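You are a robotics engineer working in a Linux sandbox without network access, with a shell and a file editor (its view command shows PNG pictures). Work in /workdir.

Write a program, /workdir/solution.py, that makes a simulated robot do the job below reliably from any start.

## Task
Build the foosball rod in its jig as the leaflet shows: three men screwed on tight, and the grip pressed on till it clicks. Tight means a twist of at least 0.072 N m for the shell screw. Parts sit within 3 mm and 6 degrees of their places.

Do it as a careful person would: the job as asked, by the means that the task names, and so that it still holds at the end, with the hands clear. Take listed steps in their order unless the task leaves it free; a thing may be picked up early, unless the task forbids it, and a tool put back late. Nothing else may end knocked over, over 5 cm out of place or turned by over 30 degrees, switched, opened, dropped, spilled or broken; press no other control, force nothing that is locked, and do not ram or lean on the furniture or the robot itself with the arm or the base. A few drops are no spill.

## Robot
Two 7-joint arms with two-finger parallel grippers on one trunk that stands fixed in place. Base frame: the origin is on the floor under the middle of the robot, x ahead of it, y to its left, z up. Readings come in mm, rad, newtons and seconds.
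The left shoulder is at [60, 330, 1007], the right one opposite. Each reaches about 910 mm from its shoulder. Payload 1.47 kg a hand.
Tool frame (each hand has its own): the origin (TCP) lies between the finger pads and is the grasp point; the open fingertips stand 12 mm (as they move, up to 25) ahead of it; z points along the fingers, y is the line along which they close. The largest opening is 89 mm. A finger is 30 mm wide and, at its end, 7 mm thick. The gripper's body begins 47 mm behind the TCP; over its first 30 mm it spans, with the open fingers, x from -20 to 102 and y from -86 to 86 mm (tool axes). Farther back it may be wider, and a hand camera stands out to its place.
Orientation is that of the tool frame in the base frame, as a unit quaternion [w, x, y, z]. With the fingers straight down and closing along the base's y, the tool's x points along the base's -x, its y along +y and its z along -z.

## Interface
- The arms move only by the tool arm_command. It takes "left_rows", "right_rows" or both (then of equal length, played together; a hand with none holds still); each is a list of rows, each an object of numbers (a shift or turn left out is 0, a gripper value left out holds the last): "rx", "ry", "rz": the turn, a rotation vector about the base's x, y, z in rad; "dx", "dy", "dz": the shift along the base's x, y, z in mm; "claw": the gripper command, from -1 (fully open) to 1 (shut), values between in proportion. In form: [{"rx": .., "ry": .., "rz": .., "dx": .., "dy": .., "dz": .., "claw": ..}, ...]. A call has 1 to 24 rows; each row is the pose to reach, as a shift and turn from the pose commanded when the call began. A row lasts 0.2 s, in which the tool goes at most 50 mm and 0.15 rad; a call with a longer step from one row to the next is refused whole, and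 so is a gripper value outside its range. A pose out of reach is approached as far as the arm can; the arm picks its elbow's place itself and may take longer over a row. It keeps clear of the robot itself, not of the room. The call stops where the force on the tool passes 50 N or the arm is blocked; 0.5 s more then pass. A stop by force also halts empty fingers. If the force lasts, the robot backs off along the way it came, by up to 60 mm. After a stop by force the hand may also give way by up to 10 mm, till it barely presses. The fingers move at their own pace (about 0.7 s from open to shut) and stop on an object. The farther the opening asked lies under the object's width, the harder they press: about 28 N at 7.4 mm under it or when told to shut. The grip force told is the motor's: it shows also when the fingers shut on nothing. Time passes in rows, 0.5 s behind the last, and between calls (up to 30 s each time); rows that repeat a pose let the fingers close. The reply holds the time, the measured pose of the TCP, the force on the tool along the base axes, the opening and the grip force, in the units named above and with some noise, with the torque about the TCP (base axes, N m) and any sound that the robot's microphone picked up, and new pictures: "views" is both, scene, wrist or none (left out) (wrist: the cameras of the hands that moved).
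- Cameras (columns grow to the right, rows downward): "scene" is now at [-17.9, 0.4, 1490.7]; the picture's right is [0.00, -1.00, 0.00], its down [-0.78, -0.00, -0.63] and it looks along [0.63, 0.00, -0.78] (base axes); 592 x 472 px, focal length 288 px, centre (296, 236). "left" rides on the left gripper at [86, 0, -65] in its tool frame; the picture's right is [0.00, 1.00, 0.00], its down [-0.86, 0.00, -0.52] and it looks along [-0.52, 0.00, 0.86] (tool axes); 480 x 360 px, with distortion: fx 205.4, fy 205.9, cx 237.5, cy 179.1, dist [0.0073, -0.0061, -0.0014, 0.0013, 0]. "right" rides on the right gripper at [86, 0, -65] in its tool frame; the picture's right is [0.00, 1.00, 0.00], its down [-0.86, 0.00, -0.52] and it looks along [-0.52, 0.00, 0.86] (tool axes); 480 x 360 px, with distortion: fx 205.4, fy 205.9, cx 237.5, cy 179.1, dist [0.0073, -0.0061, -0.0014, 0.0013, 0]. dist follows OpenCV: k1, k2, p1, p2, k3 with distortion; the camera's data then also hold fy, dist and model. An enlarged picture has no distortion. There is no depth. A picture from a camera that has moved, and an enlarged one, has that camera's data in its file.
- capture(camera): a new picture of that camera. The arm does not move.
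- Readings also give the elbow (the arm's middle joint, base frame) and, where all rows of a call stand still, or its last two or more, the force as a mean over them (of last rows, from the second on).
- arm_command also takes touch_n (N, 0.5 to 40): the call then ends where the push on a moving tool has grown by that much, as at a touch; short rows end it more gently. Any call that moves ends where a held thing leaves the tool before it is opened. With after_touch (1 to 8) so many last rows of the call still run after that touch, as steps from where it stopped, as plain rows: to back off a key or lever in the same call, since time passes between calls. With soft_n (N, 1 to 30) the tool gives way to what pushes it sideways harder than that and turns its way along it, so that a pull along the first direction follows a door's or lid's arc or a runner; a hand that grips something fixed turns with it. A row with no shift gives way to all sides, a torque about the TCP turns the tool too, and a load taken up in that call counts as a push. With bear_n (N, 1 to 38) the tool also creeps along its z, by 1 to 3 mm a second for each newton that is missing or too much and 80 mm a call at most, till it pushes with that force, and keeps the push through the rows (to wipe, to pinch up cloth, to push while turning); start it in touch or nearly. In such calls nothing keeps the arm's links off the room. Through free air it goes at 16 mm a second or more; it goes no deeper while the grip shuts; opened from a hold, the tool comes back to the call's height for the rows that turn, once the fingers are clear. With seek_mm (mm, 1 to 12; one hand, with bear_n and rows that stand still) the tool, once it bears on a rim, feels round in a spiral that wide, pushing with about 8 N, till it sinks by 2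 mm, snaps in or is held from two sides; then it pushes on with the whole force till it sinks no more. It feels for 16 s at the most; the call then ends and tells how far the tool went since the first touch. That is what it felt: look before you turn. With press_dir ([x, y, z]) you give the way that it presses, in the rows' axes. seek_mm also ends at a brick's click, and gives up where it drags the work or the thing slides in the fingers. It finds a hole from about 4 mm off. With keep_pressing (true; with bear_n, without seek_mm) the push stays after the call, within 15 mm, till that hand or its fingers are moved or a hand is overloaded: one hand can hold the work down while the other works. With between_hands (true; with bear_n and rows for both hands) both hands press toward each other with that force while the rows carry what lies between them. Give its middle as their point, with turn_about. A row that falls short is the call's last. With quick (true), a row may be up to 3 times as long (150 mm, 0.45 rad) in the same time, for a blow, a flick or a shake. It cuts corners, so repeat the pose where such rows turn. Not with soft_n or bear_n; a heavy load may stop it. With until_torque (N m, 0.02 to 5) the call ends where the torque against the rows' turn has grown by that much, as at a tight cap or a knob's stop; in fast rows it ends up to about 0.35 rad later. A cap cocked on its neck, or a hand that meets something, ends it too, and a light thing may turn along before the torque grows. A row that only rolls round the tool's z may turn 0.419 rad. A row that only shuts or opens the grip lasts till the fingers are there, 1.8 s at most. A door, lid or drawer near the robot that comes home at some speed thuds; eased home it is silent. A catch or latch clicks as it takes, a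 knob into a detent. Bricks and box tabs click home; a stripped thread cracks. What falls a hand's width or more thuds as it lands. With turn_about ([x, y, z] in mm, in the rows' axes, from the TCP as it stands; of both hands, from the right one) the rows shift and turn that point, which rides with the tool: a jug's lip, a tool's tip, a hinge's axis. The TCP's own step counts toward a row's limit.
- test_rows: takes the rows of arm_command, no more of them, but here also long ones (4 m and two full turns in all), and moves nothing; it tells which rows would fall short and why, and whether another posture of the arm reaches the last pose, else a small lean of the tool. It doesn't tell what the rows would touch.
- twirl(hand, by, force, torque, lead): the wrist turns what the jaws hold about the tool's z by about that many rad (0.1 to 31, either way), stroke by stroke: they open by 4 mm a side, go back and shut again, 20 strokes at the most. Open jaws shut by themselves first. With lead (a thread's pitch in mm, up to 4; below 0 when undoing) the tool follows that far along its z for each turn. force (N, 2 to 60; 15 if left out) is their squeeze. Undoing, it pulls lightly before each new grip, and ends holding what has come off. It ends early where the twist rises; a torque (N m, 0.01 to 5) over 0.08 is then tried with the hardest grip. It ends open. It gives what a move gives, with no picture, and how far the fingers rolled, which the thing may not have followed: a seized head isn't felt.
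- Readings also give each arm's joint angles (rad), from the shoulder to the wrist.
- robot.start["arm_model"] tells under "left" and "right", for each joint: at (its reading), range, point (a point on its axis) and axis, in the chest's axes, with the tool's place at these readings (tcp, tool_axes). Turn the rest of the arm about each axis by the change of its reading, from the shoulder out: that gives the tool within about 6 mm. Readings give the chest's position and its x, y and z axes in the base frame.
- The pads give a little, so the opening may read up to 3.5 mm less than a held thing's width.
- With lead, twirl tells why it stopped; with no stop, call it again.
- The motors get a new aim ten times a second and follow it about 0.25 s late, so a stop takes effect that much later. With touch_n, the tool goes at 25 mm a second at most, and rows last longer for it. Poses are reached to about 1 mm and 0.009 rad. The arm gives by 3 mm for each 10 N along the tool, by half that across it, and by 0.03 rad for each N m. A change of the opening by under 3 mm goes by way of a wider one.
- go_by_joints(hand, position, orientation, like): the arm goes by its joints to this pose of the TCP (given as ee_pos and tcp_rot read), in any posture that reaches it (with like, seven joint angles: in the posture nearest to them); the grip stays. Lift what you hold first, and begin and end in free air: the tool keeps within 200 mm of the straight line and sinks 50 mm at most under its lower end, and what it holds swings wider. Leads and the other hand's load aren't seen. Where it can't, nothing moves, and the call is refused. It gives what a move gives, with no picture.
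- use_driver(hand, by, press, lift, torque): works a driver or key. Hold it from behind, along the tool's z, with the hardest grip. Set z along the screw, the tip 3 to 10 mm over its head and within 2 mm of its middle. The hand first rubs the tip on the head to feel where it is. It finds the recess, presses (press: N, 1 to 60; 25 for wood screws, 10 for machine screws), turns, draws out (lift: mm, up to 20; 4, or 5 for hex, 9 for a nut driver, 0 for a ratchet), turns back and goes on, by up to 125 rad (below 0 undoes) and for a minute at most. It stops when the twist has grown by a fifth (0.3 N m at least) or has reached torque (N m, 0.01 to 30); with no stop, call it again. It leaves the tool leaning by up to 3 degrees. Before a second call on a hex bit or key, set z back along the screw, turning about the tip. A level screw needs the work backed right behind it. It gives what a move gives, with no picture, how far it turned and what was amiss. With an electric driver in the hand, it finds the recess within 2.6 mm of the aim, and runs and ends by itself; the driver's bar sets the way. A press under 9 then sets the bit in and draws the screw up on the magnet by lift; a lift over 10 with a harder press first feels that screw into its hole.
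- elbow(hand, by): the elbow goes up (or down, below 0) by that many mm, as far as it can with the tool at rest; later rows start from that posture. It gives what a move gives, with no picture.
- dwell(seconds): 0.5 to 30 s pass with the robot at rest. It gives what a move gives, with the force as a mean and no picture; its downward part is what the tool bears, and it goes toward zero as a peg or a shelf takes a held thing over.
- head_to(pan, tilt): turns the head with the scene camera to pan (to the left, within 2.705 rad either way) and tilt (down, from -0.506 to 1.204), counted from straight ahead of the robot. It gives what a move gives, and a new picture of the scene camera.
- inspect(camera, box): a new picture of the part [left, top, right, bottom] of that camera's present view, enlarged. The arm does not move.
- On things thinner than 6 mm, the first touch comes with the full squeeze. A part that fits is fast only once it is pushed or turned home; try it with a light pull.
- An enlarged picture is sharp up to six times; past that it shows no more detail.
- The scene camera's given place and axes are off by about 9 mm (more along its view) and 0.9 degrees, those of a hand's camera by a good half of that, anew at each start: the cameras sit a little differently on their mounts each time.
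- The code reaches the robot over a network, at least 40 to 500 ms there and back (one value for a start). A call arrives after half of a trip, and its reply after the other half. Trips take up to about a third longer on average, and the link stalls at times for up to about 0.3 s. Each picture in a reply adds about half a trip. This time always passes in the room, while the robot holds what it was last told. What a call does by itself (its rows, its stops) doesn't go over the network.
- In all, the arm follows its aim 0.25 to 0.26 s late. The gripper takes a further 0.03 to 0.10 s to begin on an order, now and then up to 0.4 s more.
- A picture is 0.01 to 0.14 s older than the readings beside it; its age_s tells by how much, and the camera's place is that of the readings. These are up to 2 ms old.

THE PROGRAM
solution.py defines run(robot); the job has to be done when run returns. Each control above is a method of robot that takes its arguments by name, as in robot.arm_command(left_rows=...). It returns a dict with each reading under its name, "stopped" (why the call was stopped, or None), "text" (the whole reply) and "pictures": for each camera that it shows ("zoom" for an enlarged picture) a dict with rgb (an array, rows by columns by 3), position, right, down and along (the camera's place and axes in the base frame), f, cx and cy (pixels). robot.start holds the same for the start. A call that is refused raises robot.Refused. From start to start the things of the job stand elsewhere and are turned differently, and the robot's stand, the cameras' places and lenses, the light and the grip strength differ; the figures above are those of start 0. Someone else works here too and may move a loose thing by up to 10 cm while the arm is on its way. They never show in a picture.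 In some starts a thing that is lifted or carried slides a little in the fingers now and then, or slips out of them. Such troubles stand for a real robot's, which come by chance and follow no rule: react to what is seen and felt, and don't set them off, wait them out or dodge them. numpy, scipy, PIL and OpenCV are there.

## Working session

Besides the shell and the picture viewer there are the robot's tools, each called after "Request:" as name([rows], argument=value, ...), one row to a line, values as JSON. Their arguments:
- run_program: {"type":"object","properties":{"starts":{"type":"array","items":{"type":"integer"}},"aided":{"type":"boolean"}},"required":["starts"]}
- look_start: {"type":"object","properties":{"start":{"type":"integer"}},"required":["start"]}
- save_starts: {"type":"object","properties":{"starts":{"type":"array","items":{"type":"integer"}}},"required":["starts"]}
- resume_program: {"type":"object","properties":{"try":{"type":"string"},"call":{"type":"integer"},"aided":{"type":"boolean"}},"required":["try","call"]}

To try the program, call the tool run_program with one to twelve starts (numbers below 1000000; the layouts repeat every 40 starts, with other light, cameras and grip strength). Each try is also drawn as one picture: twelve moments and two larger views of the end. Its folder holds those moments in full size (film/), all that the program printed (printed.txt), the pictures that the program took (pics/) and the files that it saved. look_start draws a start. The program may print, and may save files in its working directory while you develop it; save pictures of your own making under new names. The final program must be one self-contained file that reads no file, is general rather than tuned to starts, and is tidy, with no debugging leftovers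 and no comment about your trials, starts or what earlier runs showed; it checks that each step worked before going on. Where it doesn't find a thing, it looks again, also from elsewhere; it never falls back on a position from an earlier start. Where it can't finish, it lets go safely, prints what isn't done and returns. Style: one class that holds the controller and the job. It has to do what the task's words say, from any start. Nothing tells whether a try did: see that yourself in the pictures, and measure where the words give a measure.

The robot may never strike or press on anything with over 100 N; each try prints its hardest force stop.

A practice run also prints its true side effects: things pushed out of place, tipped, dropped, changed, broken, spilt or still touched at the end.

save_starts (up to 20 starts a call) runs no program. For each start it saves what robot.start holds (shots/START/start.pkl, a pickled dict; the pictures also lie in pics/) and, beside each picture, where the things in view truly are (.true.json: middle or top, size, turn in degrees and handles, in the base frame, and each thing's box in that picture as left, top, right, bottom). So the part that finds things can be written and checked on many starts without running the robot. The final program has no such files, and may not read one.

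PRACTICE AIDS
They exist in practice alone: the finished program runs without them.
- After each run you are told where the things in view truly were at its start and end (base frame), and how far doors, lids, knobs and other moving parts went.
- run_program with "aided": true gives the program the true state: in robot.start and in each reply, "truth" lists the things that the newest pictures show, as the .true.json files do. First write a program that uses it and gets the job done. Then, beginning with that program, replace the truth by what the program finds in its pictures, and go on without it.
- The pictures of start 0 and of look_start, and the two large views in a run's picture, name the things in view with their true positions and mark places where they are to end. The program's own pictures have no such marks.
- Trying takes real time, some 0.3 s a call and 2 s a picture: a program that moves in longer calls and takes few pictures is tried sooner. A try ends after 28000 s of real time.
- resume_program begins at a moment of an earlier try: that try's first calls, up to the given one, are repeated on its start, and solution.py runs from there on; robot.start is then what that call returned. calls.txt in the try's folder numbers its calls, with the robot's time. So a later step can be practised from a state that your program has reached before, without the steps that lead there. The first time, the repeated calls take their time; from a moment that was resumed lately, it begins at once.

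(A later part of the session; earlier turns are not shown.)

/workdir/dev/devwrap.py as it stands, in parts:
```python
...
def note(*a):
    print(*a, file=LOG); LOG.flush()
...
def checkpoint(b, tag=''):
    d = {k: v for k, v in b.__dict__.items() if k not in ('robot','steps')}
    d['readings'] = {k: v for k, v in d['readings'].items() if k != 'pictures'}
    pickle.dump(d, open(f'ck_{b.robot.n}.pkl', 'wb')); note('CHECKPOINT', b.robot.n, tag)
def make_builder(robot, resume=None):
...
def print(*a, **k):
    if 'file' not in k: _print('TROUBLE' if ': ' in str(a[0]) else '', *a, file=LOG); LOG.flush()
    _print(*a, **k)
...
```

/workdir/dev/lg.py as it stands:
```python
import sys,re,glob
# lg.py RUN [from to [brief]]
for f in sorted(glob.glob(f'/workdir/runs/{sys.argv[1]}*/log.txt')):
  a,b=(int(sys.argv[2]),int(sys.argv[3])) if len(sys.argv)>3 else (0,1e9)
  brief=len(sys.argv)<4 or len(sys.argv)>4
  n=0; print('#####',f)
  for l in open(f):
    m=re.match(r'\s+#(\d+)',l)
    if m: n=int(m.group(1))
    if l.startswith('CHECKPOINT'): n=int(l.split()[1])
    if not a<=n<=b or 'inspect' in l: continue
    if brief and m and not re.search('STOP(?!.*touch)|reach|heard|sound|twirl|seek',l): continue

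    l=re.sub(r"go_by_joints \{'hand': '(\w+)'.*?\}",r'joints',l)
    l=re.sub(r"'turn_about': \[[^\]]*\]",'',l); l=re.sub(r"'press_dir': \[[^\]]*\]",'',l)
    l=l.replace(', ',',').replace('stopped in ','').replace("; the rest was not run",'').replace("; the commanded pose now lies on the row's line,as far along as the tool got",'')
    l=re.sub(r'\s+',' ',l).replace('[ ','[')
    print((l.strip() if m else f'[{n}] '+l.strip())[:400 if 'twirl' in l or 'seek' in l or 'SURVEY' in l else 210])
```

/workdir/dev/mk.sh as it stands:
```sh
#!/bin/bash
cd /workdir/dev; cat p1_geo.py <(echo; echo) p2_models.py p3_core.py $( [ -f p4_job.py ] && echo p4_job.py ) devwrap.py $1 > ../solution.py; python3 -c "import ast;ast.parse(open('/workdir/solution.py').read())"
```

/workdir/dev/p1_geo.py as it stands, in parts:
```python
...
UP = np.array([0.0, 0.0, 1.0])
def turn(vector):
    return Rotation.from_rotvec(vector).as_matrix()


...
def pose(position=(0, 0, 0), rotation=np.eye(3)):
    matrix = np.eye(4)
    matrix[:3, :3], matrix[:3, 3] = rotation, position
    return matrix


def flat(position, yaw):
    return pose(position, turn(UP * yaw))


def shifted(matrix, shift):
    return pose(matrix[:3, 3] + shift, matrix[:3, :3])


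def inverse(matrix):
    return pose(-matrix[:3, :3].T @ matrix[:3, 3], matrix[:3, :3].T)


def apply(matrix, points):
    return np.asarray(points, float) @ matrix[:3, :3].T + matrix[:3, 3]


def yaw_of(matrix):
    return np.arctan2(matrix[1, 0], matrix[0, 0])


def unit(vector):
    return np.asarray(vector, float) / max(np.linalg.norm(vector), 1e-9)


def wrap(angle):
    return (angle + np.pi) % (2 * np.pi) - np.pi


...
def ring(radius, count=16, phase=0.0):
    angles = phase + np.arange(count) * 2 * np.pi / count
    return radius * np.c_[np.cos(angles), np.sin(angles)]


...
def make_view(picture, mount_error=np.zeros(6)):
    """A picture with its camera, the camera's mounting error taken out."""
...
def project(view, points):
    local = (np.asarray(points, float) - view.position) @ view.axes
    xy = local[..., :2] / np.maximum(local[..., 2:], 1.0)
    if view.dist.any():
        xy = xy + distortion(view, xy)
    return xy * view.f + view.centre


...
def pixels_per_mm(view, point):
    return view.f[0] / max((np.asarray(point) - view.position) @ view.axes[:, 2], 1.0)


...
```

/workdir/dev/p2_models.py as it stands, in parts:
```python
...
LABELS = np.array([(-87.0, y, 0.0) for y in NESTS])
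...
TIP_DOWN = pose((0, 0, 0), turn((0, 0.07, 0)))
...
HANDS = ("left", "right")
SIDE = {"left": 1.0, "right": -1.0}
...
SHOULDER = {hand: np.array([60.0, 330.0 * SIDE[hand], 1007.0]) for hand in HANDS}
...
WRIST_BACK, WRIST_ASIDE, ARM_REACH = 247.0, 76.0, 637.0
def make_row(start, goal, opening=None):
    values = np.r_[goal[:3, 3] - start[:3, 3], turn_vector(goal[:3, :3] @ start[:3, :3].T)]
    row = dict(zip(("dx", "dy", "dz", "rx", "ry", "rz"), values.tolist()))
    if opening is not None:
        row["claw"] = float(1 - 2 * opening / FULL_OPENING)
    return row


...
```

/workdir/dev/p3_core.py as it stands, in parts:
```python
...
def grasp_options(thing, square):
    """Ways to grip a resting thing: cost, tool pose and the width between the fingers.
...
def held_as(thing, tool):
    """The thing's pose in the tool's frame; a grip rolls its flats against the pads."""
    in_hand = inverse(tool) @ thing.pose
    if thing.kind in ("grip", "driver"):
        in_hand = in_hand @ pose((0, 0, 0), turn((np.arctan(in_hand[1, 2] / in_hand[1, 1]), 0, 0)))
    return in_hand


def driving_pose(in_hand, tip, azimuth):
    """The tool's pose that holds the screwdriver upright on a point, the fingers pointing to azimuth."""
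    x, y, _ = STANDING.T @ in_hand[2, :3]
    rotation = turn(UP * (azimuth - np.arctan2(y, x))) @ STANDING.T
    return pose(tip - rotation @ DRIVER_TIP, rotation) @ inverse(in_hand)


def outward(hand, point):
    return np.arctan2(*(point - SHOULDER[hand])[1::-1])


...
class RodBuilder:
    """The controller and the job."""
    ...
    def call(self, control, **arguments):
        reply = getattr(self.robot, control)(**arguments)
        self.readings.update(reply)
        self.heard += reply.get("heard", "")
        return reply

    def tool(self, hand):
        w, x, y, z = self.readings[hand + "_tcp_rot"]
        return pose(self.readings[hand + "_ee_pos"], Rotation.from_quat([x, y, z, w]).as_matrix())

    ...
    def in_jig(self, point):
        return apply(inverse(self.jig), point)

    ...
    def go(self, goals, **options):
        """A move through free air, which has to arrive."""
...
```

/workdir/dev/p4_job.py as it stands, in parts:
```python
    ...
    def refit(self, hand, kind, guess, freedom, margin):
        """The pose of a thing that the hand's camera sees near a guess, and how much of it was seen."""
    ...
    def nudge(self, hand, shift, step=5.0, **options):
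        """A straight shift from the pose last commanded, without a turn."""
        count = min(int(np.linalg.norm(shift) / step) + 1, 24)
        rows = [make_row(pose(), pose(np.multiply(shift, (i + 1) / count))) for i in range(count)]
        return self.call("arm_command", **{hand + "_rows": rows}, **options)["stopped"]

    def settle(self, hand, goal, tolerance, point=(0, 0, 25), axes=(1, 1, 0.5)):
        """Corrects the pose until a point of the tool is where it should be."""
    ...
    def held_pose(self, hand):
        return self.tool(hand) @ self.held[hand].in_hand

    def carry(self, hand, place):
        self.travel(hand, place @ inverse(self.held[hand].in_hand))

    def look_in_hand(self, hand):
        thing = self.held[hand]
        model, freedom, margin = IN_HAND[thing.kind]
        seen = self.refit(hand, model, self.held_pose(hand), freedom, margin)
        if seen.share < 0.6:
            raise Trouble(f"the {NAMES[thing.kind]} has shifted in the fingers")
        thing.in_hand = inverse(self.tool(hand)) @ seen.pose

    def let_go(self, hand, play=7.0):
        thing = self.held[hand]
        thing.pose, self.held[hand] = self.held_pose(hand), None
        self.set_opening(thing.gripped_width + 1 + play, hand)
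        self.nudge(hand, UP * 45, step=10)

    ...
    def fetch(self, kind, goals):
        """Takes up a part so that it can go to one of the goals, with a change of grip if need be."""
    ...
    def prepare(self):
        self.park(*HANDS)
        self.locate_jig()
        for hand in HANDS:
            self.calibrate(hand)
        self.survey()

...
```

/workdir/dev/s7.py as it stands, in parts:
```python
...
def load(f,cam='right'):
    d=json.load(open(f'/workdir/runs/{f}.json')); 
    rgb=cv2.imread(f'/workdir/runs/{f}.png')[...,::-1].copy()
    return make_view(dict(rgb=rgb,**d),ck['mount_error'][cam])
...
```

```bash
cd /workdir; cat > dev/kin.py <<'E'
import pickle,numpy as np,re,glob
exec(open('/workdir/dev/p1_geo.py').read()); exec(open('/workdir/dev/p2_models.py').read())
exec(open('/workdir/dev/p3_core.py').read())
S=pickle.load(open('/workdir/shots/0/start.pkl','rb'))['arm_model']
def fk(h,q):
    m=S[h]; T=np.eye(4)
    for p,a,a0,qq in zip(m['point'],m['axis'],m['at'],q):
        R=turn(unit(a)*(qq-a0)); p=np.array(p); T=T@pose(p-R@p,R)
    return shifted(T@pose(m['tcp'],np.array(m['tool_axes']).T),UP*1007)
def flipped(hand,tool):
    toward = tool[:3, 3] - WRIST_BACK * tool[:3, 2] - SHOULDER[hand]
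    aside = toward - (toward @ tool[:3, 2]) * tool[:3, 2]
    return ARM_REACH - np.linalg.norm(toward + WRIST_ASIDE * unit(aside))
if __name__=='__main__':
    rows=[]
    for f in glob.glob('/workdir/runs/031*/log.txt'):
        last=None
        for l in open(f):
            m=re.search(r' ([lr])x\d+ (\[.*?\]).* q(\[.*?\])',l)
            if not m: continue
            h='left' if m[1]=='l' else 'right'; q=eval(m[3])
            if q[5]>0: continue
            T=fk(h,q); az=wrap(np.arctan2(T[1,2],T[0,2])-outward(h,T[:3,3]))
            k=(round(flipped(h,T)/8),round(az*4),'reach' in l)
            if k==last: continue
            last=k
            rows.append((round(flipped(h,T)),round(az,2),h[0],q[2],q[3],q[4],q[5],'OUT' if 'out of reach' in l else '',round(T[2,2],2)))
    rows.sort()
    for r in rows[:70:1]: print(*r,end=' | ')
    print(len(rows)); print([r for r in rows[70:] if r[7]])
E
python3 dev/kin.py
```

```text
-14 -1.05 l -0.2 0.54 -1.6 -1.43  -0.26 | -14 -0.57 l -0.27 0.59 -1.4 -0.91 OUT -0.26 | -14 1.07 l -0.07 0.5 1.88 -1.39 OUT -0.27 | -14 1.07 l -0.02 0.48 1.84 -1.4 OUT -0.28 | -14 1.08 l 0.01 0.48 1.82 -1.41 OUT -0.28 | -14 1.1 l 0.11 0.44 1.7 -1.46  -0.26 | -14 1.11 l -0.04 0.48 1.84 -1.44 OUT -0.25 | -14 1.11 l 0.08 0.5 1.74 -1.46 OUT -0.27 | -14 1.11 l 0.22 0.52 1.6 -1.49  -0.26 | -14 1.11 r -0.21 0.48 -1.61 -1.49 OUT -0.26 | -14 1.12 l 0.07 0.49 1.76 -1.47 OUT -0.27 | -14 1.12 r -0.08 0.48 -1.74 -1.47  -0.26 | -14 1.15 l 1.04 0.49 1.78 -1.57 OUT -0.93 | -13 -1.03 l 0.11 0.56 -1.88 -1.32 OUT -0.26 | -12 0.64 l -1.1 0.34 2.97 -0.78 OUT -0.29 | -12 0.64 l -1.06 0.46 2.89 -0.73  -0.28 | -12 0.74 l -1.06 0.34 2.87 -0.89 OUT -0.27 | -11 0.75 l -0.9 0.27 2.7 -0.94  -0.26 | -9 1.12 r -0.05 0.72 -1.77 -1.44  -0.28 | -9 1.23 l 1.29 0.73 1.66 -1.67 OUT -0.95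 | -4 1.08 l -0.12 0.83 1.88 -1.34  -0.26 | -4 1.08 l -0.12 0.83 1.88 -1.34  -0.26 | -4 1.08 l -0.12 0.83 1.89 -1.34  -0.27 | 2 0.7 l -0.94 -0.02 2.81 -1.03 OUT -0.27 | 3 0.73 l -0.65 -0.03 2.52 -1.07 OUT -0.28 | 3 0.79 l -0.4 -0.03 2.26 -1.14 OUT -0.28 | 3 0.79 l -0.13 -0.03 1.98 -1.15 OUT -0.27 | 3 0.98 l 0.16 -0.03 1.66 -1.37 OUT -0.25 | 3 1.0 l 0.16 -0.03 1.66 -1.4 OUT -0.25 | 4 0.59 l -1.09 -0.04 2.99 -0.9 OUT -0.29 | 4 0.61 l -1.0 -0.04 2.92 -0.92 OUT -0.3 | 4 0.62 l -0.95 -0.05 2.84 -0.94 OUT -0.28 | 4 0.63 l -0.95 -0.05 2.85 -0.95 OUT -0.29 | 4 0.63 l -0.95 -0.04 2.85 -0.95 OUT -0.29 | 4 0.64 l -0.85 -0.05 2.75 -0.97 OUT -0.29 | 4 0.66 l -0.86 -0.04 2.74 -0.98 OUT -0.28 | 4 0.67 l -0.86 -0.04 2.75 -0.99 OUT -0.29 | 4 0.7 l -0.94 -0.04 2.78 -1.02 OUT -0.27 | 4 0.7 l -0.68 -0.04 2.57 -1.04 OUT -0.29 | 4 0.72 l -0.83 -0.05 2.68 -1.05 OUT -0.27 | 4 0.72 l -0.82 -0.04 2.68 -1.06 OUT -0.27 | 4 0.72 l -0.65 -0.05 2.53 -1.06 OUT -0.29 | 4 0.73 l -0.83 -0.05 2.68 -1.07 OUT -0.27 | 4 0.76 l -0.56 -0.04 2.42 -1.11 OUT -0.28 | 4 0.76 l -0.56 -0.04 2.42 -1.1 OUT -0.28 | 4 0.77 l -0.48 -0.04 2.34 -1.12 OUT -0.28 | 4 0.8 l -0.13 -0.05 1.98 -1.16 OUT -0.26 | 4 0.81 l -0.08 -0.04 1.91 -1.17 OUT -0.25 | 4 0.83 l 0.03 -0.04 1.8 -1.2 OUT -0.25 | 4 0.84 l -0.32 -0.04 2.17 -1.2 OUT -0.28 | 4 0.84 l -0.31 -0.05 2.17 -1.2 OUT -0.28 | 4 0.85 l 0.03 -0.04 1.8 -1.22 OUT -0.25 | 4 0.86 l -0.16 -0.05 2.01 -1.23 OUT -0.27 | 4 0.87 l -0.1 -0.04 1.96 -1.24 OUT -0.28 | 4 0.87 l -0.02 -0.05 1.89 -1.25 OUT -0.29 | 4 0.87 l 0.14 -0.04 1.67 -1.25 OUT -0.23 | 4 0.88 l 0.04 -0.04 1.83 -1.26 OUT -0.28 | 4 0.9 l 0.1 -0.04 1.75 -1.29 OUT -0.26 | 4 0.9 l 0.17 -0.04 1.65 -1.28 OUT -0.24 | 4 0.92 l 0.1 -0.04 1.75 -1.31 OUT -0.27 | 4 0.93 l 0.1 -0.04 1.75 -1.32 OUT -0.27 | 4 0.94 l 0.16 -0.04 1.65 -1.33 OUT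 -0.23 | 4 0.96 l 0.09 -0.04 1.75 -1.35 OUT -0.26 | 4 0.98 l 0.16 -0.04 1.66 -1.38 OUT -0.24 | 4 0.99 l 0.15 -0.04 1.71 -1.39 OUT -0.28 | 4 1.01 l 0.16 -0.05 1.66 -1.41 OUT -0.24 | 4 1.02 l 0.16 -0.04 1.67 -1.42 OUT -0.25 | 4 1.04 l 0.16 -0.05 1.67 -1.44 OUT -0.25 | 5 -0.47 l -0.24 1.03 -1.19 -0.85 OUT -0.26 | 5 0.66 l -0.86 -0.06 2.74 -0.99 OUT -0.28 | 232
[(5, np.float64(0.81), 'l', -0.07, -0.06, 1.91, -1.18, 'OUT', np.float64(-0.26)), (5, np.float64(0.84), 'l', 0.03, -0.06, 1.8, -1.21, 'OUT', np.float64(-0.25)), (5, np.float64(0.85), 'l', 0.09, -0.06, 1.74, -1.23, 'OUT', np.float64(-0.25)), (5, np.float64(0.89), 'l', 0.09, -0.06, 1.77, -1.28, 'OUT', np.float64(-0.27)), (5, np.float64(0.9), 'l', 0.14, -0.06, 1.68, -1.28, 'OUT', np.float64(-0.24)), (5, np.float64(0.92), 'l', 0.17, -0.06, 1.66, -1.31, 'OUT', np.float64(-0.25)), (5, np.float64(0.93), 'l', 0.1, -0.06, 1.75, -1.32, 'OUT', np.float64(-0.26)), (5, np.float64(0.94), 'l', 0.1, -0.06, 1.76, -1.33, 'OUT', np.float64(-0.27)), (5, np.float64(0.95), 'l', 0.16, -0.06, 1.66, -1.34, 'OUT', np.float64(-0.24)), (5, np.float64(0.98), 'l', 0.15, -0.06, 1.71, -1.38, 'OUT', np.float64(-0.28)), (5, np.float64(0.98), 'l', 0.15, -0.06, 1.72, -1.38, 'OUT', np.float64(-0.29)), (5, np.float64(0.98), 'l', 0.16, -0.06, 1.66, -1.38, 'OUT', np.float64(-0.24)), (5, np.float64(0.99), 'l', 0.16, -0.06, 1.66, -1.39, 'OUT', np.float64(-0.24)), (6, np.float64(0.7), 'l', -0.68, -0.07, 2.56, -1.04, 'OUT', np.float64(-0.28)), (6, np.float64(0.71), 'l', -0.89, -0.07, 2.84, -1.07, 'OUT', np.float64(-0.32)), (6, np.float64(0.75), 'l', -0.56, -0.07, 2.43, -1.11, 'OUT', np.float64(-0.28)), (6, np.float64(0.76), 'l', -0.49, -0.07, 2.35, -1.12, 'OUT', np.float64(-0.27)), (6, np.float64(0.78), 'l', -0.48, -0.07, 2.35, -1.14, 'OUT', np.float64(-0.28)),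 (6, np.float64(0.87), 'l', 0.15, -0.07, 1.68, -1.25, 'OUT', np.float64(-0.25)), (7, np.float64(0.6), 'l', -1.0, -0.08, 2.91, -0.93, 'OUT', np.float64(-0.29)), (7, np.float64(0.68), 'l', -1.03, -0.08, 2.86, -1.02, 'OUT', np.float64(-0.26)), (7, np.float64(0.74), 'l', -0.56, -0.08, 2.42, -1.1, 'OUT', np.float64(-0.27)), (7, np.float64(0.91), 'l', 0.1, -0.08, 1.75, -1.3, 'OUT', np.float64(-0.26))]
```

```bash
cd /workdir; cat > dev/k2.py <<'E'
exec(open('/workdir/dev/kin.py').read().split("if __name__")[0])
import json
d=Record(kind='driver',pose=flat((500,-150,753),np.pi/2)@TIP_DOWN)
c,tool,w=[o for o in grasp_options(d,True) if o[0]<0.7][0]
ih=held_as(d,tool)
for x in (524,574,624,674,690):
    out=[]
    for y in (0,30,70,130,190,260):
        head=np.array([x,y,775.]); h='left'
        sp=max([s for s in np.arange(0,1.3,0.02) if flipped(h,driving_pose(ih,head+UP*10,outward(h,head)+s))>8],default=0)
        out.append(round(sp,2))
    print(x,out)
for s in range(30):
    f=glob.glob(f'/workdir/shots/{s}/**/*scene*.true.json',recursive=True)
    t=json.load(open(f[0])); t=t if isinstance(t,list) else t.get('things',t)
    print(s,[x['centre'][:2] for x in t if 'rod' in x['name'] and 'grip' not in x['name']][:1],end=' ')
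E
python3 dev/k2.py
```

```text
524 [np.float64(1.28), np.float64(1.28), np.float64(1.28), np.float64(1.28), np.float64(1.28), np.float64(1.28)]
574 [np.float64(1.12), np.float64(1.18), np.float64(1.26), np.float64(1.28), np.float64(1.28), np.float64(1.28)]
624 [np.float64(0.96), np.float64(1.02), np.float64(1.08), np.float64(1.16), np.float64(1.24), np.float64(1.28)]
674 [np.float64(0.82), np.float64(0.86), np.float64(0.92), np.float64(1.0), np.float64(1.06), np.float64(1.1)]
690 [np.float64(0.76), np.float64(0.82), np.float64(0.86), np.float64(0.94), np.float64(1.0), np.float64(1.04)]
0 [[814.0, -130.0]] 1 [[814.0, -130.0]] 2 [[764.0, -130.0]] 3 [[664.0, 70.0]] 4 [[714.0, -30.0]] 5 [[714.0, 20.0]] 6 [[764.0, -30.0]] 7 [[814.0, 20.0]] 8 [[764.0, -80.0]] 9 [[714.0, -80.0]] 10 [[764.0, -80.0]] 11 [[814.0, 20.0]] 12 [[714.0, -30.0]] 13 [[664.0, -30.0]] 14 [[814.0, 20.0]] 15 [[814.0, -80.0]] 16 [[714.0, -80.0]] 17 [[714.0, 20.0]] 18 [[814.0, 20.0]] 19 [[814.0, 20.0]] 20 [[714.0, -30.0]] 21 [[764.0, -130.0]] 22 [[664.0, -130.0]] 23 [[764.0, -80.0]] 24 [[764.0, -30.0]] 25 [[714.0, 70.0]] 26 [[664.0, -130.0]] 27 [[814.0, -80.0]] 28 [[664.0, 20.0]] 29 [[764.0, 70.0]] 
```

```bash
cd /workdir; python3 dev/lg.py 031_start5 466 492 | grep -v dwell | cut -c1-175;  python3 dev/lg.py 031_start9 800 850 | grep -v dwell | cut -c1-175 | sed -n 8,30p
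```

```text
##### /workdir/runs/031_start5/log.txt
[469] TWIST 0.112 tip [-18.25 188.22 26.96] az -0.92
#470 t946 {'bear_n': 10,,'keep_pressing': True,} lx6 [567.2,219.8,949.3] F[1.4,0.8,8.8] T[-0.12,-0.15,0.16] w33.2 g23.1 q[-0.0,0.67,-0.35,1.99,-1.45,-1.44,0.54]
[475] TWIST 0.133 tip [-18.68 188.13 26.85] az -1.12
#476 t954 {'bear_n': 10,,'keep_pressing': True,} lx6 [565.0,218.8,949.3] F[0.6,0.6,12.2] T[-0.12,-0.16,-0.08] w33.2 g22.7 q[0.04,0.54,-0.34,2.26,-1.23,-1.33,0.42]
[477] SWEPT tip-head [1.72 -1.82 -2.59] [([574.0,210.0,775.0],-47.0)]
#478 t957 {'touch_n': 3} lx8 [565.0,218.6,949.5] F[1.3,0.2,-0.8] T[0.01,-0.23,0.01] w33.2 g23.3 q[0.04,0.53,-0.34,2.26,-1.23,-1.32,0.42] STOP:row 5 (left hand): touch
#479 t958 {'touch_n': 3} lx8 [565.3,219.1,949.5] F[1.1,-0.2,-1.0] T[0.01,-0.2,0.01] w33.2 g23.5 q[0.04,0.53,-0.34,2.26,-1.24,-1.32,0.42] STOP:row 3 (left hand): touch
#480 t959 {'touch_n': 3} lx8 [565.0,219.7,949.8] F[2.5,-0.6,0.0] T[-0.06,-0.29,0.02] w33.2 g23.3 q[0.03,0.53,-0.34,2.26,-1.24,-1.32,0.42] STOP:row 3 (left hand): touch
#481 t961 {'bear_n': 10,,'keep_pressing': True,} lx3 [564.5,218.6,949.5] F[-0.5,-0.1,9.0] T[-0.12,-0.08,-0.04] w33.2 g22.4
#482 t962 {'touch_n': 3} lx8 [563.9,218.3,949.4] F[0.5,0.0,-0.8] T[0.0,-0.25,0.03] w33.2 g22.5 q[0.05,0.49,-0.33,2.35,-1.14,-1.29,0.37] STOP:row 5 (left hand): touch
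#483 t964 {'touch_n': 3} lx8 [564.2,218.1,949.9] F[1.0,-0.1,0.8] T[0.02,-0.15,0.0] w33.2 g22.7 q[0.05,0.48,-0.33,2.35,-1.14,-1.28,0.37] STOP:row 3 (left hand): touch
#484 t965 {'touch_n': 3} lx8 [565.0,217.8,949.8] F[1.2,-0.4,-2.1] T[-0.02,-0.15,-0.03] w33.2 g22.8 q[0.05,0.48,-0.33,2.34,-1.15,-1.28,0.38] STOP:row 3 (left hand): touch
#485 t966 {'bear_n': 10,,'keep_pressing': True,} lx3 [564.5,217.3,949.8] F[-0.3,1.3,10.0] T[0.1,0.06,-0.08] w33.2 g23.0
#486 t968 lx4 [564.0,217.4,969.3] F[-0.1,0.2,-1.9] T[-0.01,0.02,0.02] w33.2 g23.0
#487 t970 lx9 [561.1,213.4,996.7] F[0.0,0.0,-0.8] T[-0.02,0.02,0.01] w33.2 g23.2 q[0.39,0.1,-0.18,2.74,-0.03,-1.0,0.03]
#488 t974 joints lx0 [443.8,239.7,1017.2] F[0.5,-0.1,-0.3] T[-0.03,-0.02,-0.02] w33.2 g22.9
[488] TROUBLE tightening the left screw: the screwdriver sticks in the screw
#489 t978 lx13 [415.0,-124.6,817.5] F[0.1,-0.3,-1.1] T[-0.03,-0.03,0.02] w33.2 g22.8 q[0.69,0.68,0.35,1.53,-0.37,1.16,-0.48]
#490 t979 lx4 [414.1,-123.8,780.1] F[0.1,0.2,-0.8] T[-0.07,0.05,0.0] w33.2 g23.2
#491 t981 {'touch_n': 2.5} lx7 [413.9,-124.6,768.5] F[0.5,-0.6,0.1] T[-0.04,-0.04,0.0] w33.2 g22.6 q[0.7,0.75,0.32,1.57,-0.41,1.06,-0.44] STOP:row 6 (left hand): touch
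#492 t982 lx1 [413.8,-124.5,768.5] F[-0.3,0.4,0.5] T[0.01,-0.04,0.01] w41.1 g0.2
[822] TWIST 0.109 tip [-18.56 187.39 28.55] az -1.0
#823 t1534 {'bear_n': 10,,'keep_pressing': True,} lx6 [569.6,117.5,950.7] F[-2.0,0.2,9.8] T[-0.05,0.26,0.19] w33.3 g27.2 q[0.1,0.65,-0.22,1.98,-1.39,-1.29,0.56] stops so far: 
[828] TWIST 0.168 tip [-18.68 186.98 28.54] az -1.2
#829 t1544 {'bear_n': 10,,'keep_pressing': True,} lx8 [567.5,116.6,950.5] F[0.3,0.6,9.1] T[-0.01,-0.08,-0.16] w33.3 g27.6 q[0.16,0.49,-0.19,2.3,-1.04,-1.18,0.36] stops so far:
[830] SWEPT tip-head [1. -2.4 -1.09] [([574.0,110.0,775.0],-50.0)]
#831 t1546 {'touch_n': 3} lx8 [567.4,117.2,950.6] F[1.0,-0.5,-0.9] T[-0.12,-0.13,-0.09] w33.3 g27.4 q[0.16,0.49,-0.19,2.3,-1.04,-1.18,0.36] STOP:row 6 (left hand): touch stops
#832 t1547 {'touch_n': 3} lx8 [567.9,116.2,950.6] F[1.7,0.1,-2.0] T[-0.02,-0.2,-0.02] w33.3 g27.5 q[0.16,0.49,-0.19,2.3,-1.04,-1.17,0.37] STOP:row 2 (left hand): touch stops s
#833 t1549 {'touch_n': 3} lx8 [568.8,115.9,950.7] F[1.4,0.2,-1.1] T[-0.06,-0.14,-0.05] w33.3 g27.6 q[0.16,0.48,-0.19,2.3,-1.04,-1.16,0.38] STOP:row 2 (left hand): touch stops 
#834 t1550 {'bear_n': 10,,'keep_pressing': True,} lx3 [566.6,115.6,950.4] F[-0.5,-0.6,10.4] T[-0.01,0.0,-0.09] w33.3 g27.6 stops so far: 1
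#835 t1552 {'touch_n': 3} lx8 [566.9,117.0,950.7] F[0.8,-1.1,-0.8] T[-0.13,-0.15,-0.04] w33.3 g27.2 q[0.19,0.45,-0.18,2.38,-0.92,-1.15,0.31] STOP:row 6 (left hand): touch stop
#836 t1554 {'touch_n': 3} lx8 [567.7,115.9,951.0] F[0.8,-0.1,-2.8] T[-0.01,-0.08,-0.03] w33.3 g27.1 q[0.19,0.44,-0.18,2.38,-0.91,-1.13,0.31] STOP:row 3 (left hand): touch stop
#837 t1555 {'touch_n': 3} lx8 [567.7,115.8,951.7] F[1.0,-0.5,0.7] T[-0.02,-0.08,0.02] w33.3 g27.2 q[0.19,0.44,-0.18,2.38,-0.91,-1.13,0.31] STOP:row 3 (left hand): touch stops 
#838 t1556 {'bear_n': 10,,'keep_pressing': True,} lx3 [567.9,115.3,951.1] F[0.5,0.2,8.4] T[0.01,0.0,-0.16] w33.3 g27.5 stops so far: 1
#839 t1558 lx4 [566.2,114.8,971.3] F[0.4,-0.2,-0.6] T[0.01,0.0,-0.04] w33.3 g27.5 stops so far: 1
#840 t1560 lx7 [564.5,115.6,996.2] F[0.8,0.6,-0.4] T[-0.02,0.04,-0.05] w33.3 g27.9 q[0.48,0.17,-0.09,2.63,-0.02,-0.95,0.02] stops so far: 1
#841 t1564 joints lx0 [453.8,161.1,1017.3] F[-0.5,-0.3,-0.1] T[0.03,-0.06,-0.01] w33.3 g27.2 stops so far: 1
[841] TROUBLE tightening the left screw: the screwdriver sticks in the screw
#842 t1567 lx12 [434.2,-188.6,815.9] F[-0.2,-0.3,-1.8] T[-0.02,0.01,-0.02] w33.3 g27.6 q[0.84,0.94,0.26,1.07,-0.33,1.35,-0.43] stops so far: 1
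#843 t1569 lx4 [434.4,-186.9,778.8] F[-0.3,-0.1,0.2] T[-0.06,0.02,-0.03] w33.3 g27.5 stops so far: 1
#844 t1571 {'touch_n': 2.5} lx7 [434.7,-186.9,767.8] F[-0.7,0.4,0.0] T[-0.05,-0.02,-0.01] w33.3 g27.7 q[0.84,1.0,0.25,1.11,-0.34,1.26,-0.42] STOP:row 6 (left hand): touch stop
#845 t1572 lx1 [434.8,-186.9,767.9] F[0.3,-1.0,0.4] T[0.01,0.01,-0.04] w41.1 g0.0 stops so far: 1
#846 t1574 lx5 [434.3,-187.2,812.7] F[-0.4,1.0,-0.2] T[-0.04,-0.02,0.0] w41.1 g0.0 stops so far: 1
#847 t1575 lx2 [428.6,-179.3,865.9] F[0.3,-0.2,-0.2] T[0.02,-0.02,-0.02] w41.1 g0.1 stops so far: 1
```

```bash
cd /workdir; python3 - <<'E'
import re,glob
for f in sorted(glob.glob('runs/031*/log.txt')):
    L=open(f).read().split('\n'); step=''
    for i,l in enumerate(L):
        if l.startswith('CHECKPOINT'): step=l.split('==')[1].split('(')[0]
        if l.startswith('SLID') and 'shell' in step:
            j=i-1; sk=''
            if 'seek' in L[j]: sk=re.search(r'touch: (\[.*?\])',L[j]); sk=sk[1] if sk else L[j][-80:]; j-=1
            t=re.search(r' ([lr])x\d+ (\[.*?\]) F(\[.*?\]) T(\[.*?\])',L[j]); p=re.search(r' ([lr])x\d+ (\[.*?\])',L[j-1])
            d=[round(a-b,1) for a,b in zip(eval(t[2]),eval(p[2]))]
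            fit=next((x for x in L[i:i+8] if x.startswith('FIT')),'')
            pre=[x for x in L[:i] if x.startswith('FIT')][-1]
            cl=lambda s: re.sub(r'\s+',' ',s).replace('[ ','[')
            print(f[9:15],step[5:-7],t[1],'inhand',cl(pre.split('moved')[1].split('in jig')[0]),'drift',d,'seek',sk.replace(' ',''),cl(l[11:]),'|',cl(fit.split('moved')[-1].split('in jig')[0]))
E
```

```text
start0 left back l inhand  [0.5 0.11 0.19] [0 -14 -1]  drift [-0.8, 0.1, -5.0] seek  0.65 [-0.64 189.67 13.05] |  [-0.63 -0.09 0.21] [-1 -23 2] 
start0 middle back r inhand  [1.71 0.39 -0.42] [1 -6 1]  drift [1.0, 0.0, -5.8] seek  -0.3 [1.09 0.06 12.09] |  [0.37 0.39 0.08] [5 -19 -2] 
start0 right back r inhand  [1.39 0.22 0.89] [1 -11 0]  drift [0.4, 0.0, -0.3] seek [-8.1,-0.6,-0.3] 4.28 [-6.56 -189.78 16.69] |  [-7.32 3.56 3.91] [9 -23 -11] 
start0 right back r inhand  [0.91 -0.38 3.44] [1 -2 -2]  drift [0.3, 0.8, -1.2] seek [-5.2,2.5,0.2] 3.88 [-3. -186.84 16.31] |  [-2.63 4.26 3.86] [5 -17 29] 
start0 right back r inhand  [1.15 -0.15 2.34] [0 5 1]  drift [-0.2, -0.1, -3.2] seek [-1.0,-1.5,-0.2] 2.37 [0.57 -191. 14.81] |  [0.43 -0.64 2.01] [7 -89 -5] 
start1 left back l inhand  [0.36 0.34 0.03] [0 -6 3]  drift [0.4, -0.1, -4.5] seek  0.59 [0.1 189.9 12.99] |  [-0.18 -0.02 0.47] [-1 -16 1] 
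start1 middle back r inhand  [-0.15 0.69 -0.83] [1 -5 0]  drift [-0.1, 0.2, -6.2] seek  -0.58 [0.06 0.38 11.86] |  [0.6 0.59 0.36] [6 -14 -2] 
start1 right back r inhand  [0.55 0.61 0.48] [1 -11 -1]  drift [0.1, -0.1, -5.0] seek  0.67 [0.04 -190.3 13.07] |  [0.32 -0.21 -0.13] [5 -13 1] 
start1 right front r inhand  [0.82 0.54 -0. ] [-2 -2 0]  drift [0.3, -0.9, -7.4] seek  1.0 [0.02 -190.57 13.35] |  [-0.65 -0.49 0.73] [6 0 5] 
start1 middle front r inhand  [0.54 0.7 -0.12] [-1 1 4]  drift [0.6, -0.6, -7.6] seek  0.64 [0.13 -0.23 13.13] |  [0.15 0.04 0.91] [10 -10 -4] 
start1 left front r inhand  [0.33 0.67 -0.42] [-2 1 -1]  drift [0.4, 0.4, -7.2] seek  0.8 [0.86 190.24 13.11] |  [0.66 0.27 0.56] [3 -2 -3] 
start3 left back l inhand  [0.14 0.18 -0.53] [0 -8 2]  drift [0.2, -0.7, -5.7] seek  -0.55 [-0.18 189.53 11.85] |  [-0.47 -0.26 -0.74] [-1 -16 0] 
start3 middle back l inhand  [-0.76 0.46 -0.35] [1 -10 0]  drift [0.6, -0.3, -1.5] seek [-0.9,0.8,-3.8] -0.13 [-0.64 0.17 12.27] |  [-0.36 0.08 -0.57] [-1 -21 6] 
start3 right back l inhand  [-0.3 0.43 -0.45] [0 -5 0]  drift [0.6, 0.2, -1.6] seek [-3.0,1.2,-4.1] -0.47 [-1.73 -189.82 11.96] |  [-1.33 0.04 -0.59] [-4 -21 2] 
start3 right front r inhand  [-0.18 0.44 0.4 ] [0 -2 4]  drift [0.5, 0.2, -7.2] seek  1.01 [0.67 -189.59 13.46] |  [0.56 0.24 0.9 ] [-2 -9 -2] 
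start3 middle front l inhand  [0.29 0.43 -0.26] [-1 5 1]  drift [0.3, 0.7, -8.0] seek  0.47 [0.28 0.76 12.89] |  [0.28 0.51 0.01] [-10 -4 4] 
start3 left front l inhand  [0.42 0.22 -0.35] [-1 -5 -1]  drift [0.4, 0.0, -7.9] seek  0.28 [0.7 189.88 12.72] |  [0.23 0.33 0.19] [-8 -2 -3] 
start5 left back l inhand  [-0.72 0.35 -0.1 ] [0 -4 1]  drift [0.5, -0.1, -1.9] seek [-3.7,0.2,-3.6] -0.18 [-1.94 189.92 12.27] |  [-1.31 0.09 -0.45] [-8 -19 11] 
start5 middle back l inhand  [-0.33 0.33 -0.54] [0 -13 -1]  drift [-0.3, 0.2, -6.2] seek  -0.39 [-0.18 -0.07 12.01] |  [-0.1 0.36 -0.51] [2 -18 2] 
start5 right back l inhand  [-0.24 0.74 -0.89] [1 -9 3]  drift [-0.2, 0.6, -5.9] seek  -0.66 [0.11 -189.23 11.82] |  [-0.05 0.36 -0.21] [-5 -18 1] 
start5 right front r inhand  [0.61 1.5 -0.01] [-2 1 0]  drift [0.1, 0.1, -6.8] seek  1.09 [-0.21 -189.99 13.57] |  [-0.34 -0.72 0.94] [9 -10 -4] 
start5 middle front r inhand  [0.19 0.04 0.33] [-2 2 -2]  drift [-0.5, 0.1, -6.9] seek  1.3 [-0.1 0.2 13.69] |  [-0.15 0.74 0.7 ] [-4 -8 -2] 
start5 left front l inhand  [-0.01 0.37 0.13] [-1 1 2]  drift [0.3, 0.0, -7.6] seek  0.59 [0.2 189.58 13.14] |  [0.29 -0.15 0.63] [4 -9 4] 
start6 left back l inhand  [-0.27 0.7 -0.31] [0 -3 3]  drift [-0.1, 0.0, -1.8] seek [-1.6,0.3,-3.9] -0.55 [-0.42 190.33 11.85] |  [-0.22 -0.41 -0.56] [-4 -14 1] 
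start6 middle back l inhand  [-0.94 0.67 -0.19] [0 0 2]  drift [0.2, 0.0, -2.5] seek [-2.8,1.5,-4.0] -0.61 [-2.01 0.5 11.79] |  [-1.25 0.19 -0.29] [-2 -17 1] 
start6 right back r inhand  [-0.79 0.69 -0.08] [0 1 2]  drift [0.2, 1.2, -2.2] seek [-1.5,-1.0,-3.9] -0.3 [-0.35 -190.05 12.09] |  [-0.41 -0.42 -0.23] [2 -16 5] 
start6 right front r inhand  [0.06 0.21 0.55] [-1 6 0]  drift [-0.2, 0.1, -6.1] seek  1.86 [0.13 -190.01 14.16] |  [0.24 0.27 1.19] [-6 -6 -7] 
start6 middle front r inhand  [-0.05 0.15 0.57] [-1 5 -2]  drift [0.8, 0.9, -6.3] seek  1.69 [0.29 0.75 14.11] |  [0.49 0.77 1.36] [-10 -11 -3] 
start6 left front l inhand  [0.24 0.03 0.47] [-2 2 -2]  drift [0.2, -1.0, -7.2] seek  0.76 [0.6 189.18 13.26] |  [0.53 -0.56 0.45] [0 -6 2] 
start7 left back l inhand  [-0.11 0.11 -0.05] [0 -10 2]  drift [0.5, 0.8, -0.7] seek [-0.6,-0.4,-3.8] 0.36 [-0.3 190.35 12.76] |  [-0.35 0.46 -0.21] [-4 -20 2] 
start7 middle back l inhand  [-0.81 -0.06 -0.26] [-1 0 1]  drift [-0.5, -0.9, -2.5] seek [-7.8,-10.2,-0.1] 3.58 [-7.84 -11.42 16.01] |  [0.21 -3.14 0.12] [-109 -23 -2] 
start7 middle back l inhand  [0. 0.53 0.34] [0 1 -2]  drift [-0.7, -1.0, -6.1] seek  0.23 [-0.67 -0.98 12.64] |  [0.18 -0.59 1.7 ] [-132 -18 -10] 
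start7 middle back l inhand  [-0.12 0.09 0.34] [-1 -9 -1]  drift [-0.3, -1.5, -5.1] seek  0.57 [-0.49 -0.99 12.98] |  [0.12 -0.23 1.68] [-133 -15 -5] 
start8 left back l inhand  [-0.24 0.47 0.29] [1 4 1]  drift [0.3, -0.4, -2.0] seek [-7.8,4.8,0.0] 3.96 [-7.2 194.39 16.36] |  [-7.03 4.2 3.49] [4 -22 12] 
start9 left back l inhand  [-0.06 -0.39 -0.42] [-1 -3 2]  drift [0.8, 0.6, -5.2] seek  -0.27 [0.45 190.45 12.15] |  [0.05 0.3 -0.45] [0 -16 0] 
start9 middle back l inhand  [-0.7 -0.31 -0.35] [0 -2 2]  drift [0.2, 0.5, -5.8] seek  -0.64 [-0.06 0.16 11.84] |  [0.03 0.1 -0.63] [-4 -11 0] 
start9 right back r inhand  [0.48 -1.01 0.38] [0 -5 -4]  drift [0.8, 0.4, -0.9] seek [-2.6,-0.8,-3.9] -0.05 [-0.98 -190.89 12.38] |  [-0.83 -0.67 -0.1 ] [10 -18 12] 
start9 right front r inhand  [-0.6 -1.29 0.14] [4 2 0]  drift [0.0, -0.2, -3.4] seek [-2.9,-2.3,-3.0] 1.15 [-2.29 -192.63 13.9 ] |  [-1.58 -1.89 1.27] [25 -11 4] 
start9 middle front r inhand  [-0.51 -1.47 0.08] [2 -2 -2]  drift [-0.1, -0.6, -2.8] seek [-2.4,-3.4,-3.1] 1.4 [-1.76 -2.44 13.99] |  [-1.17 -1.98 1.33] [20 -11 12] 
start9 left front r inhand  [-0.48 -1.29 0.57] [3 -2 0]  drift [-0.1, -0.1, -3.1] seek [-2.6,-4.0,-3.1] 1.71 [-1.51 187.2 14.53] |  [-0.86 -2.18 1.19] [16 -7 20] 
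```

```bash
cd /workdir; cat > dev/c1.py <<'E'
import pickle,glob,re,sys
src=''.join(open(f'/workdir/dev/{p}.py').read() for p in ('p1_geo','p2_models','p3_core','p4_job'))
exec(src)
np.set_printoptions(suppress=True,precision=2,linewidth=200)
def load(run,k=1):
    cks=sorted(glob.glob(f'/workdir/runs/{run}/ck_*.pkl'),key=lambda f:int(re.search(r'ck_(\d+)',f)[1]))
    b=RodBuilder.__new__(RodBuilder); b.__dict__.update(pickle.load(open(cks[k],'rb'))); return b
if __name__=='__main__':
  for s in (0,1,3,5,6,7,8,9):
    b=load(f'031_start{s}')
    print('start',s,b.jig[:3,3],round(yaw_of(b.jig)*1000,1))
    for cam in HANDS:
        r=[(project(make_view(p,b.mount_error[c]),apply(b.jig,LABELS[i]))-px)/pixels_per_mm(make_view(p),apply(b.jig,LABELS[i])) for c,p,i,px in b.sightings if c==cam]
        print('  ',cam,b.mount_error[cam]*[1,1,1,1e3,1e3,1e3],'n',len(r),'res mm',np.linalg.norm(r,axis=1))
E
python3 dev/c1.py
```

```text
start 0 [ 693.1  -129.37  757.58] 0.7
   left [ 1.56  4.23 -6.99 11.02  3.89 -0.29] n 8 res mm [0.34 0.14 0.31 0.25 0.16 0.56 0.13 0.29]
   right [ 2.57 -1.43 -6.41 -0.49  1.5  -7.49] n 8 res mm [0.4  0.14 0.54 0.5  0.22 0.13 0.33 0.15]
start 1 [ 692.71 -129.32  757.45] -0.3
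   left [ 2.2  -4.18 -5.5  -1.65 -4.19 -1.84] n 7 res mm [0.65 0.46 0.71 0.05 0.28 0.18 0.14]
   right [ 0.55  2.61 -4.05 -2.29 -5.8   1.46] n 8 res mm [0.16 0.17 0.32 0.2  0.24 0.03 0.26 0.12]
start 3 [543.47  70.58 758.28] 0.6
   left [ 1.12  0.71  4.36 -1.61 -4.59 -0.55] n 7 res mm [0.32 0.37 0.1  0.3  0.29 0.58 0.6 ]
   right [-0.9   1.91 -0.23 -1.59 -0.99 -2.99] n 8 res mm [0.28 0.18 0.09 0.19 0.28 0.09 0.11 0.04]
start 5 [592.88  20.54 757.9 ] -1.8
   left [-0.86 -0.43  3.91 11.88 23.94 -0.56] n 7 res mm [0.33 0.47 0.13 0.35 0.23 0.14 0.12]
   right [-0.07 -3.79  4.71  4.54  3.51 -3.71] n 8 res mm [0.39 0.02 0.09 0.26 0.15 0.02 0.1  0.04]
start 6 [643.03 -29.39 758.44] 0.4
   left [-5.09  6.28 -0.4  -1.34 -0.37  7.47] n 7 res mm [0.18 0.27 0.05 0.22 0.2  0.29 0.22]
   right [-0.63 -5.94 -2.95  5.86  0.49  4.47] n 8 res mm [0.21 0.25 0.21 0.17 0.46 0.15 0.09 0.11]
start 7 [692.8   20.03 758.21] -1.9
   left [-3.86  1.44  4.05  5.08 -4.26  5.29] n 8 res mm [0.24 0.17 0.48 0.06 0.32 0.07 0.06 0.23]
   right [-2.56  7.04 -0.11 -5.33 -1.36  5.32] n 8 res mm [0.1  0.2  0.17 0.06 0.09 0.14 0.26 0.14]
start 8 [642.92 -80.12 757.99] -2.5
   left [ 2.12 -7.15  7.55  2.43 -1.39  3.81] n 7 res mm [0.3  0.17 0.02 0.46 0.39 0.19 0.13]
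   right [ 0.34 -1.08  1.37 -0.28 -8.84  2.2 ] n 8 res mm [0.11 0.28 0.21 0.14 0.31 0.21 0.24 0.09]
start 9 [593.19 -80.3  757.64] 1.0
   left [ 1.59 -2.49  0.09  0.55 -2.24 -3.25] n 8 res mm [0.02 0.04 0.03 0.11 0.04 0.1  0.04 0.04]
   right [  0.08   4.75  11.52   6.18 -11.07  -2.63] n 7 res mm [0.84 0.53 0.3  0.25 0.12 0.1  0.18]
```

```bash
cd /workdir; cat > dev/x12.py <<'E'
def feel(b, hand, goal, way, rim, preload, mode):
    across = np.linalg.svd(way[None])[2][1:]
    for k, radius in enumerate((0.8, 1.4, 2.0, 2.6, 3.2, 1.1, 1.7, 2.3, 2.9, None)):
        b.nudge(hand, way * (rim + 4), step=1.5, touch_n=2.5)
        error = (goal - b.tool(hand))[:3, 3]
        if way @ error < rim - 1.7 or radius is None:
            return k, way @ error
        centre = error - way * (way @ error)
        start = np.arctan2(*(across @ -centre)[::-1])
        points = centre + ring(radius, 16, start)[np.arange(19) % 16] @ across
        if mode == 'pos':
            b.call("arm_command", **{hand + "_rows": [make_row(pose(), pose(p + way * preload)) for p in [0 * way, *points]]}, touch_n=5)
        else:
            b.call("arm_command", **{hand + "_rows": [make_row(pose(), pose(p)) for p in [0 * way, *points]]}, bear_n=preload, press_dir=way.tolist(), touch_n=5)
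def run(robot):
    b = make_builder(robot)
    try:
        b.prepare()
        for kind, rim in (('back', 3.5), ('front', 6.0)):
            nest = 0.0
            home = b.home(nest)
            hand = b.fetch(kind, [(0, home)]).hand
            shell = b.held[hand]
            b.carry(hand, shifted(home, UP * 30 + b.jig[:3, 1] * 65 * SIDE[hand]))
            b.look_in_hand(hand)
            b.go({hand: shifted(home, UP * 30) @ inverse(shell.in_hand)})
            checkpoint(b)
            for i, off in enumerate(((1.5,0),(0,1.5),(-2,-1.5),(2.2,2),(1,-2.5),(-2.5,1),(2,-1.5),(0,0))):
                for preload, mode in ((2.5, 'pos'), (4, 'pos'), (3, 'bear'))[:3 if kind == 'back' else 2]:
                    goal = shifted(home, (*off, 0)) @ inverse(shell.in_hand)
                    b.go({hand: shifted(goal, UP * (rim + 3))}, step=10)
                    b.settle(hand, shifted(goal, UP * (rim + 2)), 0.5, apply(shell.in_hand, (0,0,0)), 1 - 0.6 * UP)
                    t = b.readings['time']
                    try:
                        k, short = feel(b, hand, goal, -UP, rim, preload, mode)
                    except robot.Refused as e:
                        k, short = -1, 0
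                    note('TRIAL', kind, off, preload, mode, 'turns', k, 'short', round(short, 1), 'at', b.in_jig(b.held_pose(hand)[:3, 3]), round(b.readings['time'] - t))
                    last = (i == 7 and (preload, mode) == ((3, 'bear') if kind == 'back' else (4, 'pos')))
                    if not last: b.nudge(hand, UP * (rim + 4), step=3)
            b.let_go(hand)
            b.refit(hand, kind, home, (2, 2, 2, 0.1, 0.1, 0.05), 8)
            shell.pose, shell.done = home, True
    except Exception:
        print(traceback.format_exc())
E
dev/mk.sh x12.py
```

```text
(no output)
```

Request:
run_program(starts=[0,7,8])

```text
start 0: the program ran to its end; ended at 1194 s after 627 calls; force stops 0; side effects: none; picture: runs/032_start0/film.png
truly, at the start (base frame, mm): foosball man back shell middle [520.0, 106.0, 749.0], turned 156.0 degrees; foosball man front shell middle [576.0, -665.0, 746.0], turned -164.0 degrees; foosball man back shell middle [594.0, 386.0, 749.0], turned -67.0 degrees; foosball man front shell middle [548.0, -428.0, 746.0], turned -106.0 degrees; foosball man back shell middle [581.0, 294.0, 749.0], turned -87.0 degrees; foosball man front shell middle [786.0, -638.0, 746.0], turned 83.0 degrees; spare foosball rod middle [814.0, -130.0, 760.0], turned 180.0 degrees; shell screw middle [569.0, 248.0, 753.0], turned -50.0 degrees; shell screw middle [519.0, -72.0, 753.0], turned 107.0 degrees; shell screw middle [771.0, 18.0, 753.0], turned -69.0 degrees; rod grip middle [649.0, -482.0, 756.0], turned -26.0 degrees; cross screwdriver middle [547.0, -252.0, 755.0], turned 92.0 degrees
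truly, at the end (base frame, mm): foosball man back shell middle [520.0, 106.0, 749.0], turned 156.0 degrees; foosball man back shell middle [594.0, 386.0, 749.0], turned -67.0 degrees; foosball man front shell middle [675.0, -130.0, 777.0], turned -90.0 degrees; foosball man back shell middle [676.0, -130.0, 767.0], turned -89.0 degrees; spare foosball rod middle [814.0, -130.0, 760.0], turned 180.0 degrees; shell screw middle [569.0, 248.0, 753.0], turned -50.0 degrees; shell screw middle [519.0, -72.0, 753.0], turned 107.0 degrees; shell screw middle [771.0, 18.0, 753.0], turned -69.0 degrees; rod grip middle [649.0, -482.0, 756.0], turned -26.0 degrees; cross screwdriver middle [547.0, -252.0, 755.0], turned 92.0 degrees; leaflet middle [1007.0, -106.0, 873.0], turned -85.0 degrees

start 7: the program ran to its end; ended at 1074 s after 645 calls; force stops 0; side effects: none; picture: runs/032_start7/film.png
truly, at the start (base frame, mm): foosball man back shell middle [577.0, 336.0, 749.0], turned 117.0 degrees; foosball man front shell middle [538.0, -307.0, 746.0], turned 153.0 degrees; foosball man back shell middle [592.0, 430.0, 749.0], turned -86.0 degrees; foosball man front shell middle [628.0, -480.0, 746.0], turned -86.0 degrees; foosball man back shell middle [569.0, 549.0, 749.0], turned -54.0 degrees; foosball man front shell middle [648.0, -328.0, 746.0], turned 147.0 degrees; spare foosball rod middle [814.0, 20.0, 760.0], turned 180.0 degrees; shell screw middle [498.0, 448.0, 753.0], turned -153.0 degrees; shell screw middle [515.0, 238.0, 753.0], turned -63.0 degrees; shell screw middle [529.0, 45.0, 753.0], turned 141.0 degrees; rod grip middle [757.0, -363.0, 756.0], turned -24.0 degrees; cross screwdriver middle [523.0, -122.0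, 755.0], turned 91.0 degrees
truly, at the end (base frame, mm): foosball man back shell middle [577.0, 336.0, 749.0], turned 117.0 degrees; foosball man front shell middle [538.0, -307.0, 746.0], turned 153.0 degrees; foosball man back shell middle [676.0, 19.0, 767.0], turned -90.0 degrees; foosball man front shell middle [676.0, 20.0, 777.0], turned -90.0 degrees; foosball man back shell middle [569.0, 549.0, 749.0], turned -54.0 degrees; foosball man front shell middle [648.0, -328.0, 746.0], turned 147.0 degrees; spare foosball rod middle [814.0, 20.0, 760.0], turned 180.0 degrees; shell screw middle [498.0, 448.0, 753.0], turned -153.0 degrees; shell screw middle [515.0, 238.0, 753.0], turned -63.0 degrees; shell screw middle [529.0, 45.0, 753.0], turned 141.0 degrees; rod grip middle [757.0, -363.0, 756.0], turned -24.0 degrees; cross screwdriver middle [523.0, -122.0, 755.0], turned 91.0 degrees; leaflet middle [1005.0, 80.0, 873.0], turned -100.0 degrees

start 8: the program ran to its end; ended at 1170 s after 555 calls; force stops 0; side effects: none; picture: runs/032_start8/film.png
truly, at the start (base frame, mm): foosball man back shell middle [558.0, 194.0, 749.0], turned -57.0 degrees; foosball man front shell middle [505.0, -579.0, 746.0], turned -18.0 degrees; foosball man back shell middle [530.0, 282.0, 749.0], turned -92.0 degrees; foosball man front shell middle [536.0, -371.0, 746.0], turned -98.0 degrees; foosball man back shell middle [542.0, 405.0, 749.0], turned -74.0 degrees; foosball man front shell middle [612.0, -479.0, 746.0], turned 33.0 degrees; spare foosball rod middle [764.0, -80.0, 760.0], turned -180.0 degrees; shell screw middle [464.0, 31.0, 753.0], turned 2.0 degrees; shell screw middle [525.0, 79.0, 753.0], turned 13.0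 degrees; shell screw middle [479.0, 242.0, 753.0], turned -56.0 degrees; rod grip middle [708.0, -412.0, 756.0], turned -21.0 degrees; cross screwdriver middle [490.0, -221.0, 755.0], turned 86.0 degrees
truly, at the end (base frame, mm): foosball man back shell middle [558.0, 194.0, 749.0], turned -57.0 degrees; foosball man front shell middle [505.0, -579.0, 746.0], turned -18.0 degrees; foosball man back shell middle [626.0, -80.0, 767.0], turned -90.0 degrees; foosball man front shell middle [626.0, -79.0, 777.0], turned -90.0 degrees; foosball man back shell middle [542.0, 405.0, 749.0], turned -74.0 degrees; foosball man front shell middle [612.0, -479.0, 746.0], turned 33.0 degrees; spare foosball rod middle [764.0, -80.0, 760.0], turned -180.0 degrees; shell screw middle [464.0, 31.0, 753.0], turned 2.0 degrees; shell screw middle [525.0, 79.0, 753.0], turned 13.0 degrees; shell screw middle [479.0, 242.0, 753.0], turned -56.0 degrees; rod grip middle [708.0, -412.0, 756.0], turned -21.0 degrees; cross screwdriver middle [490.0, -221.0, 755.0], turned 86.0 degrees; leaflet middle [941.0, -181.0, 873.0], turned -75.0 degrees
```

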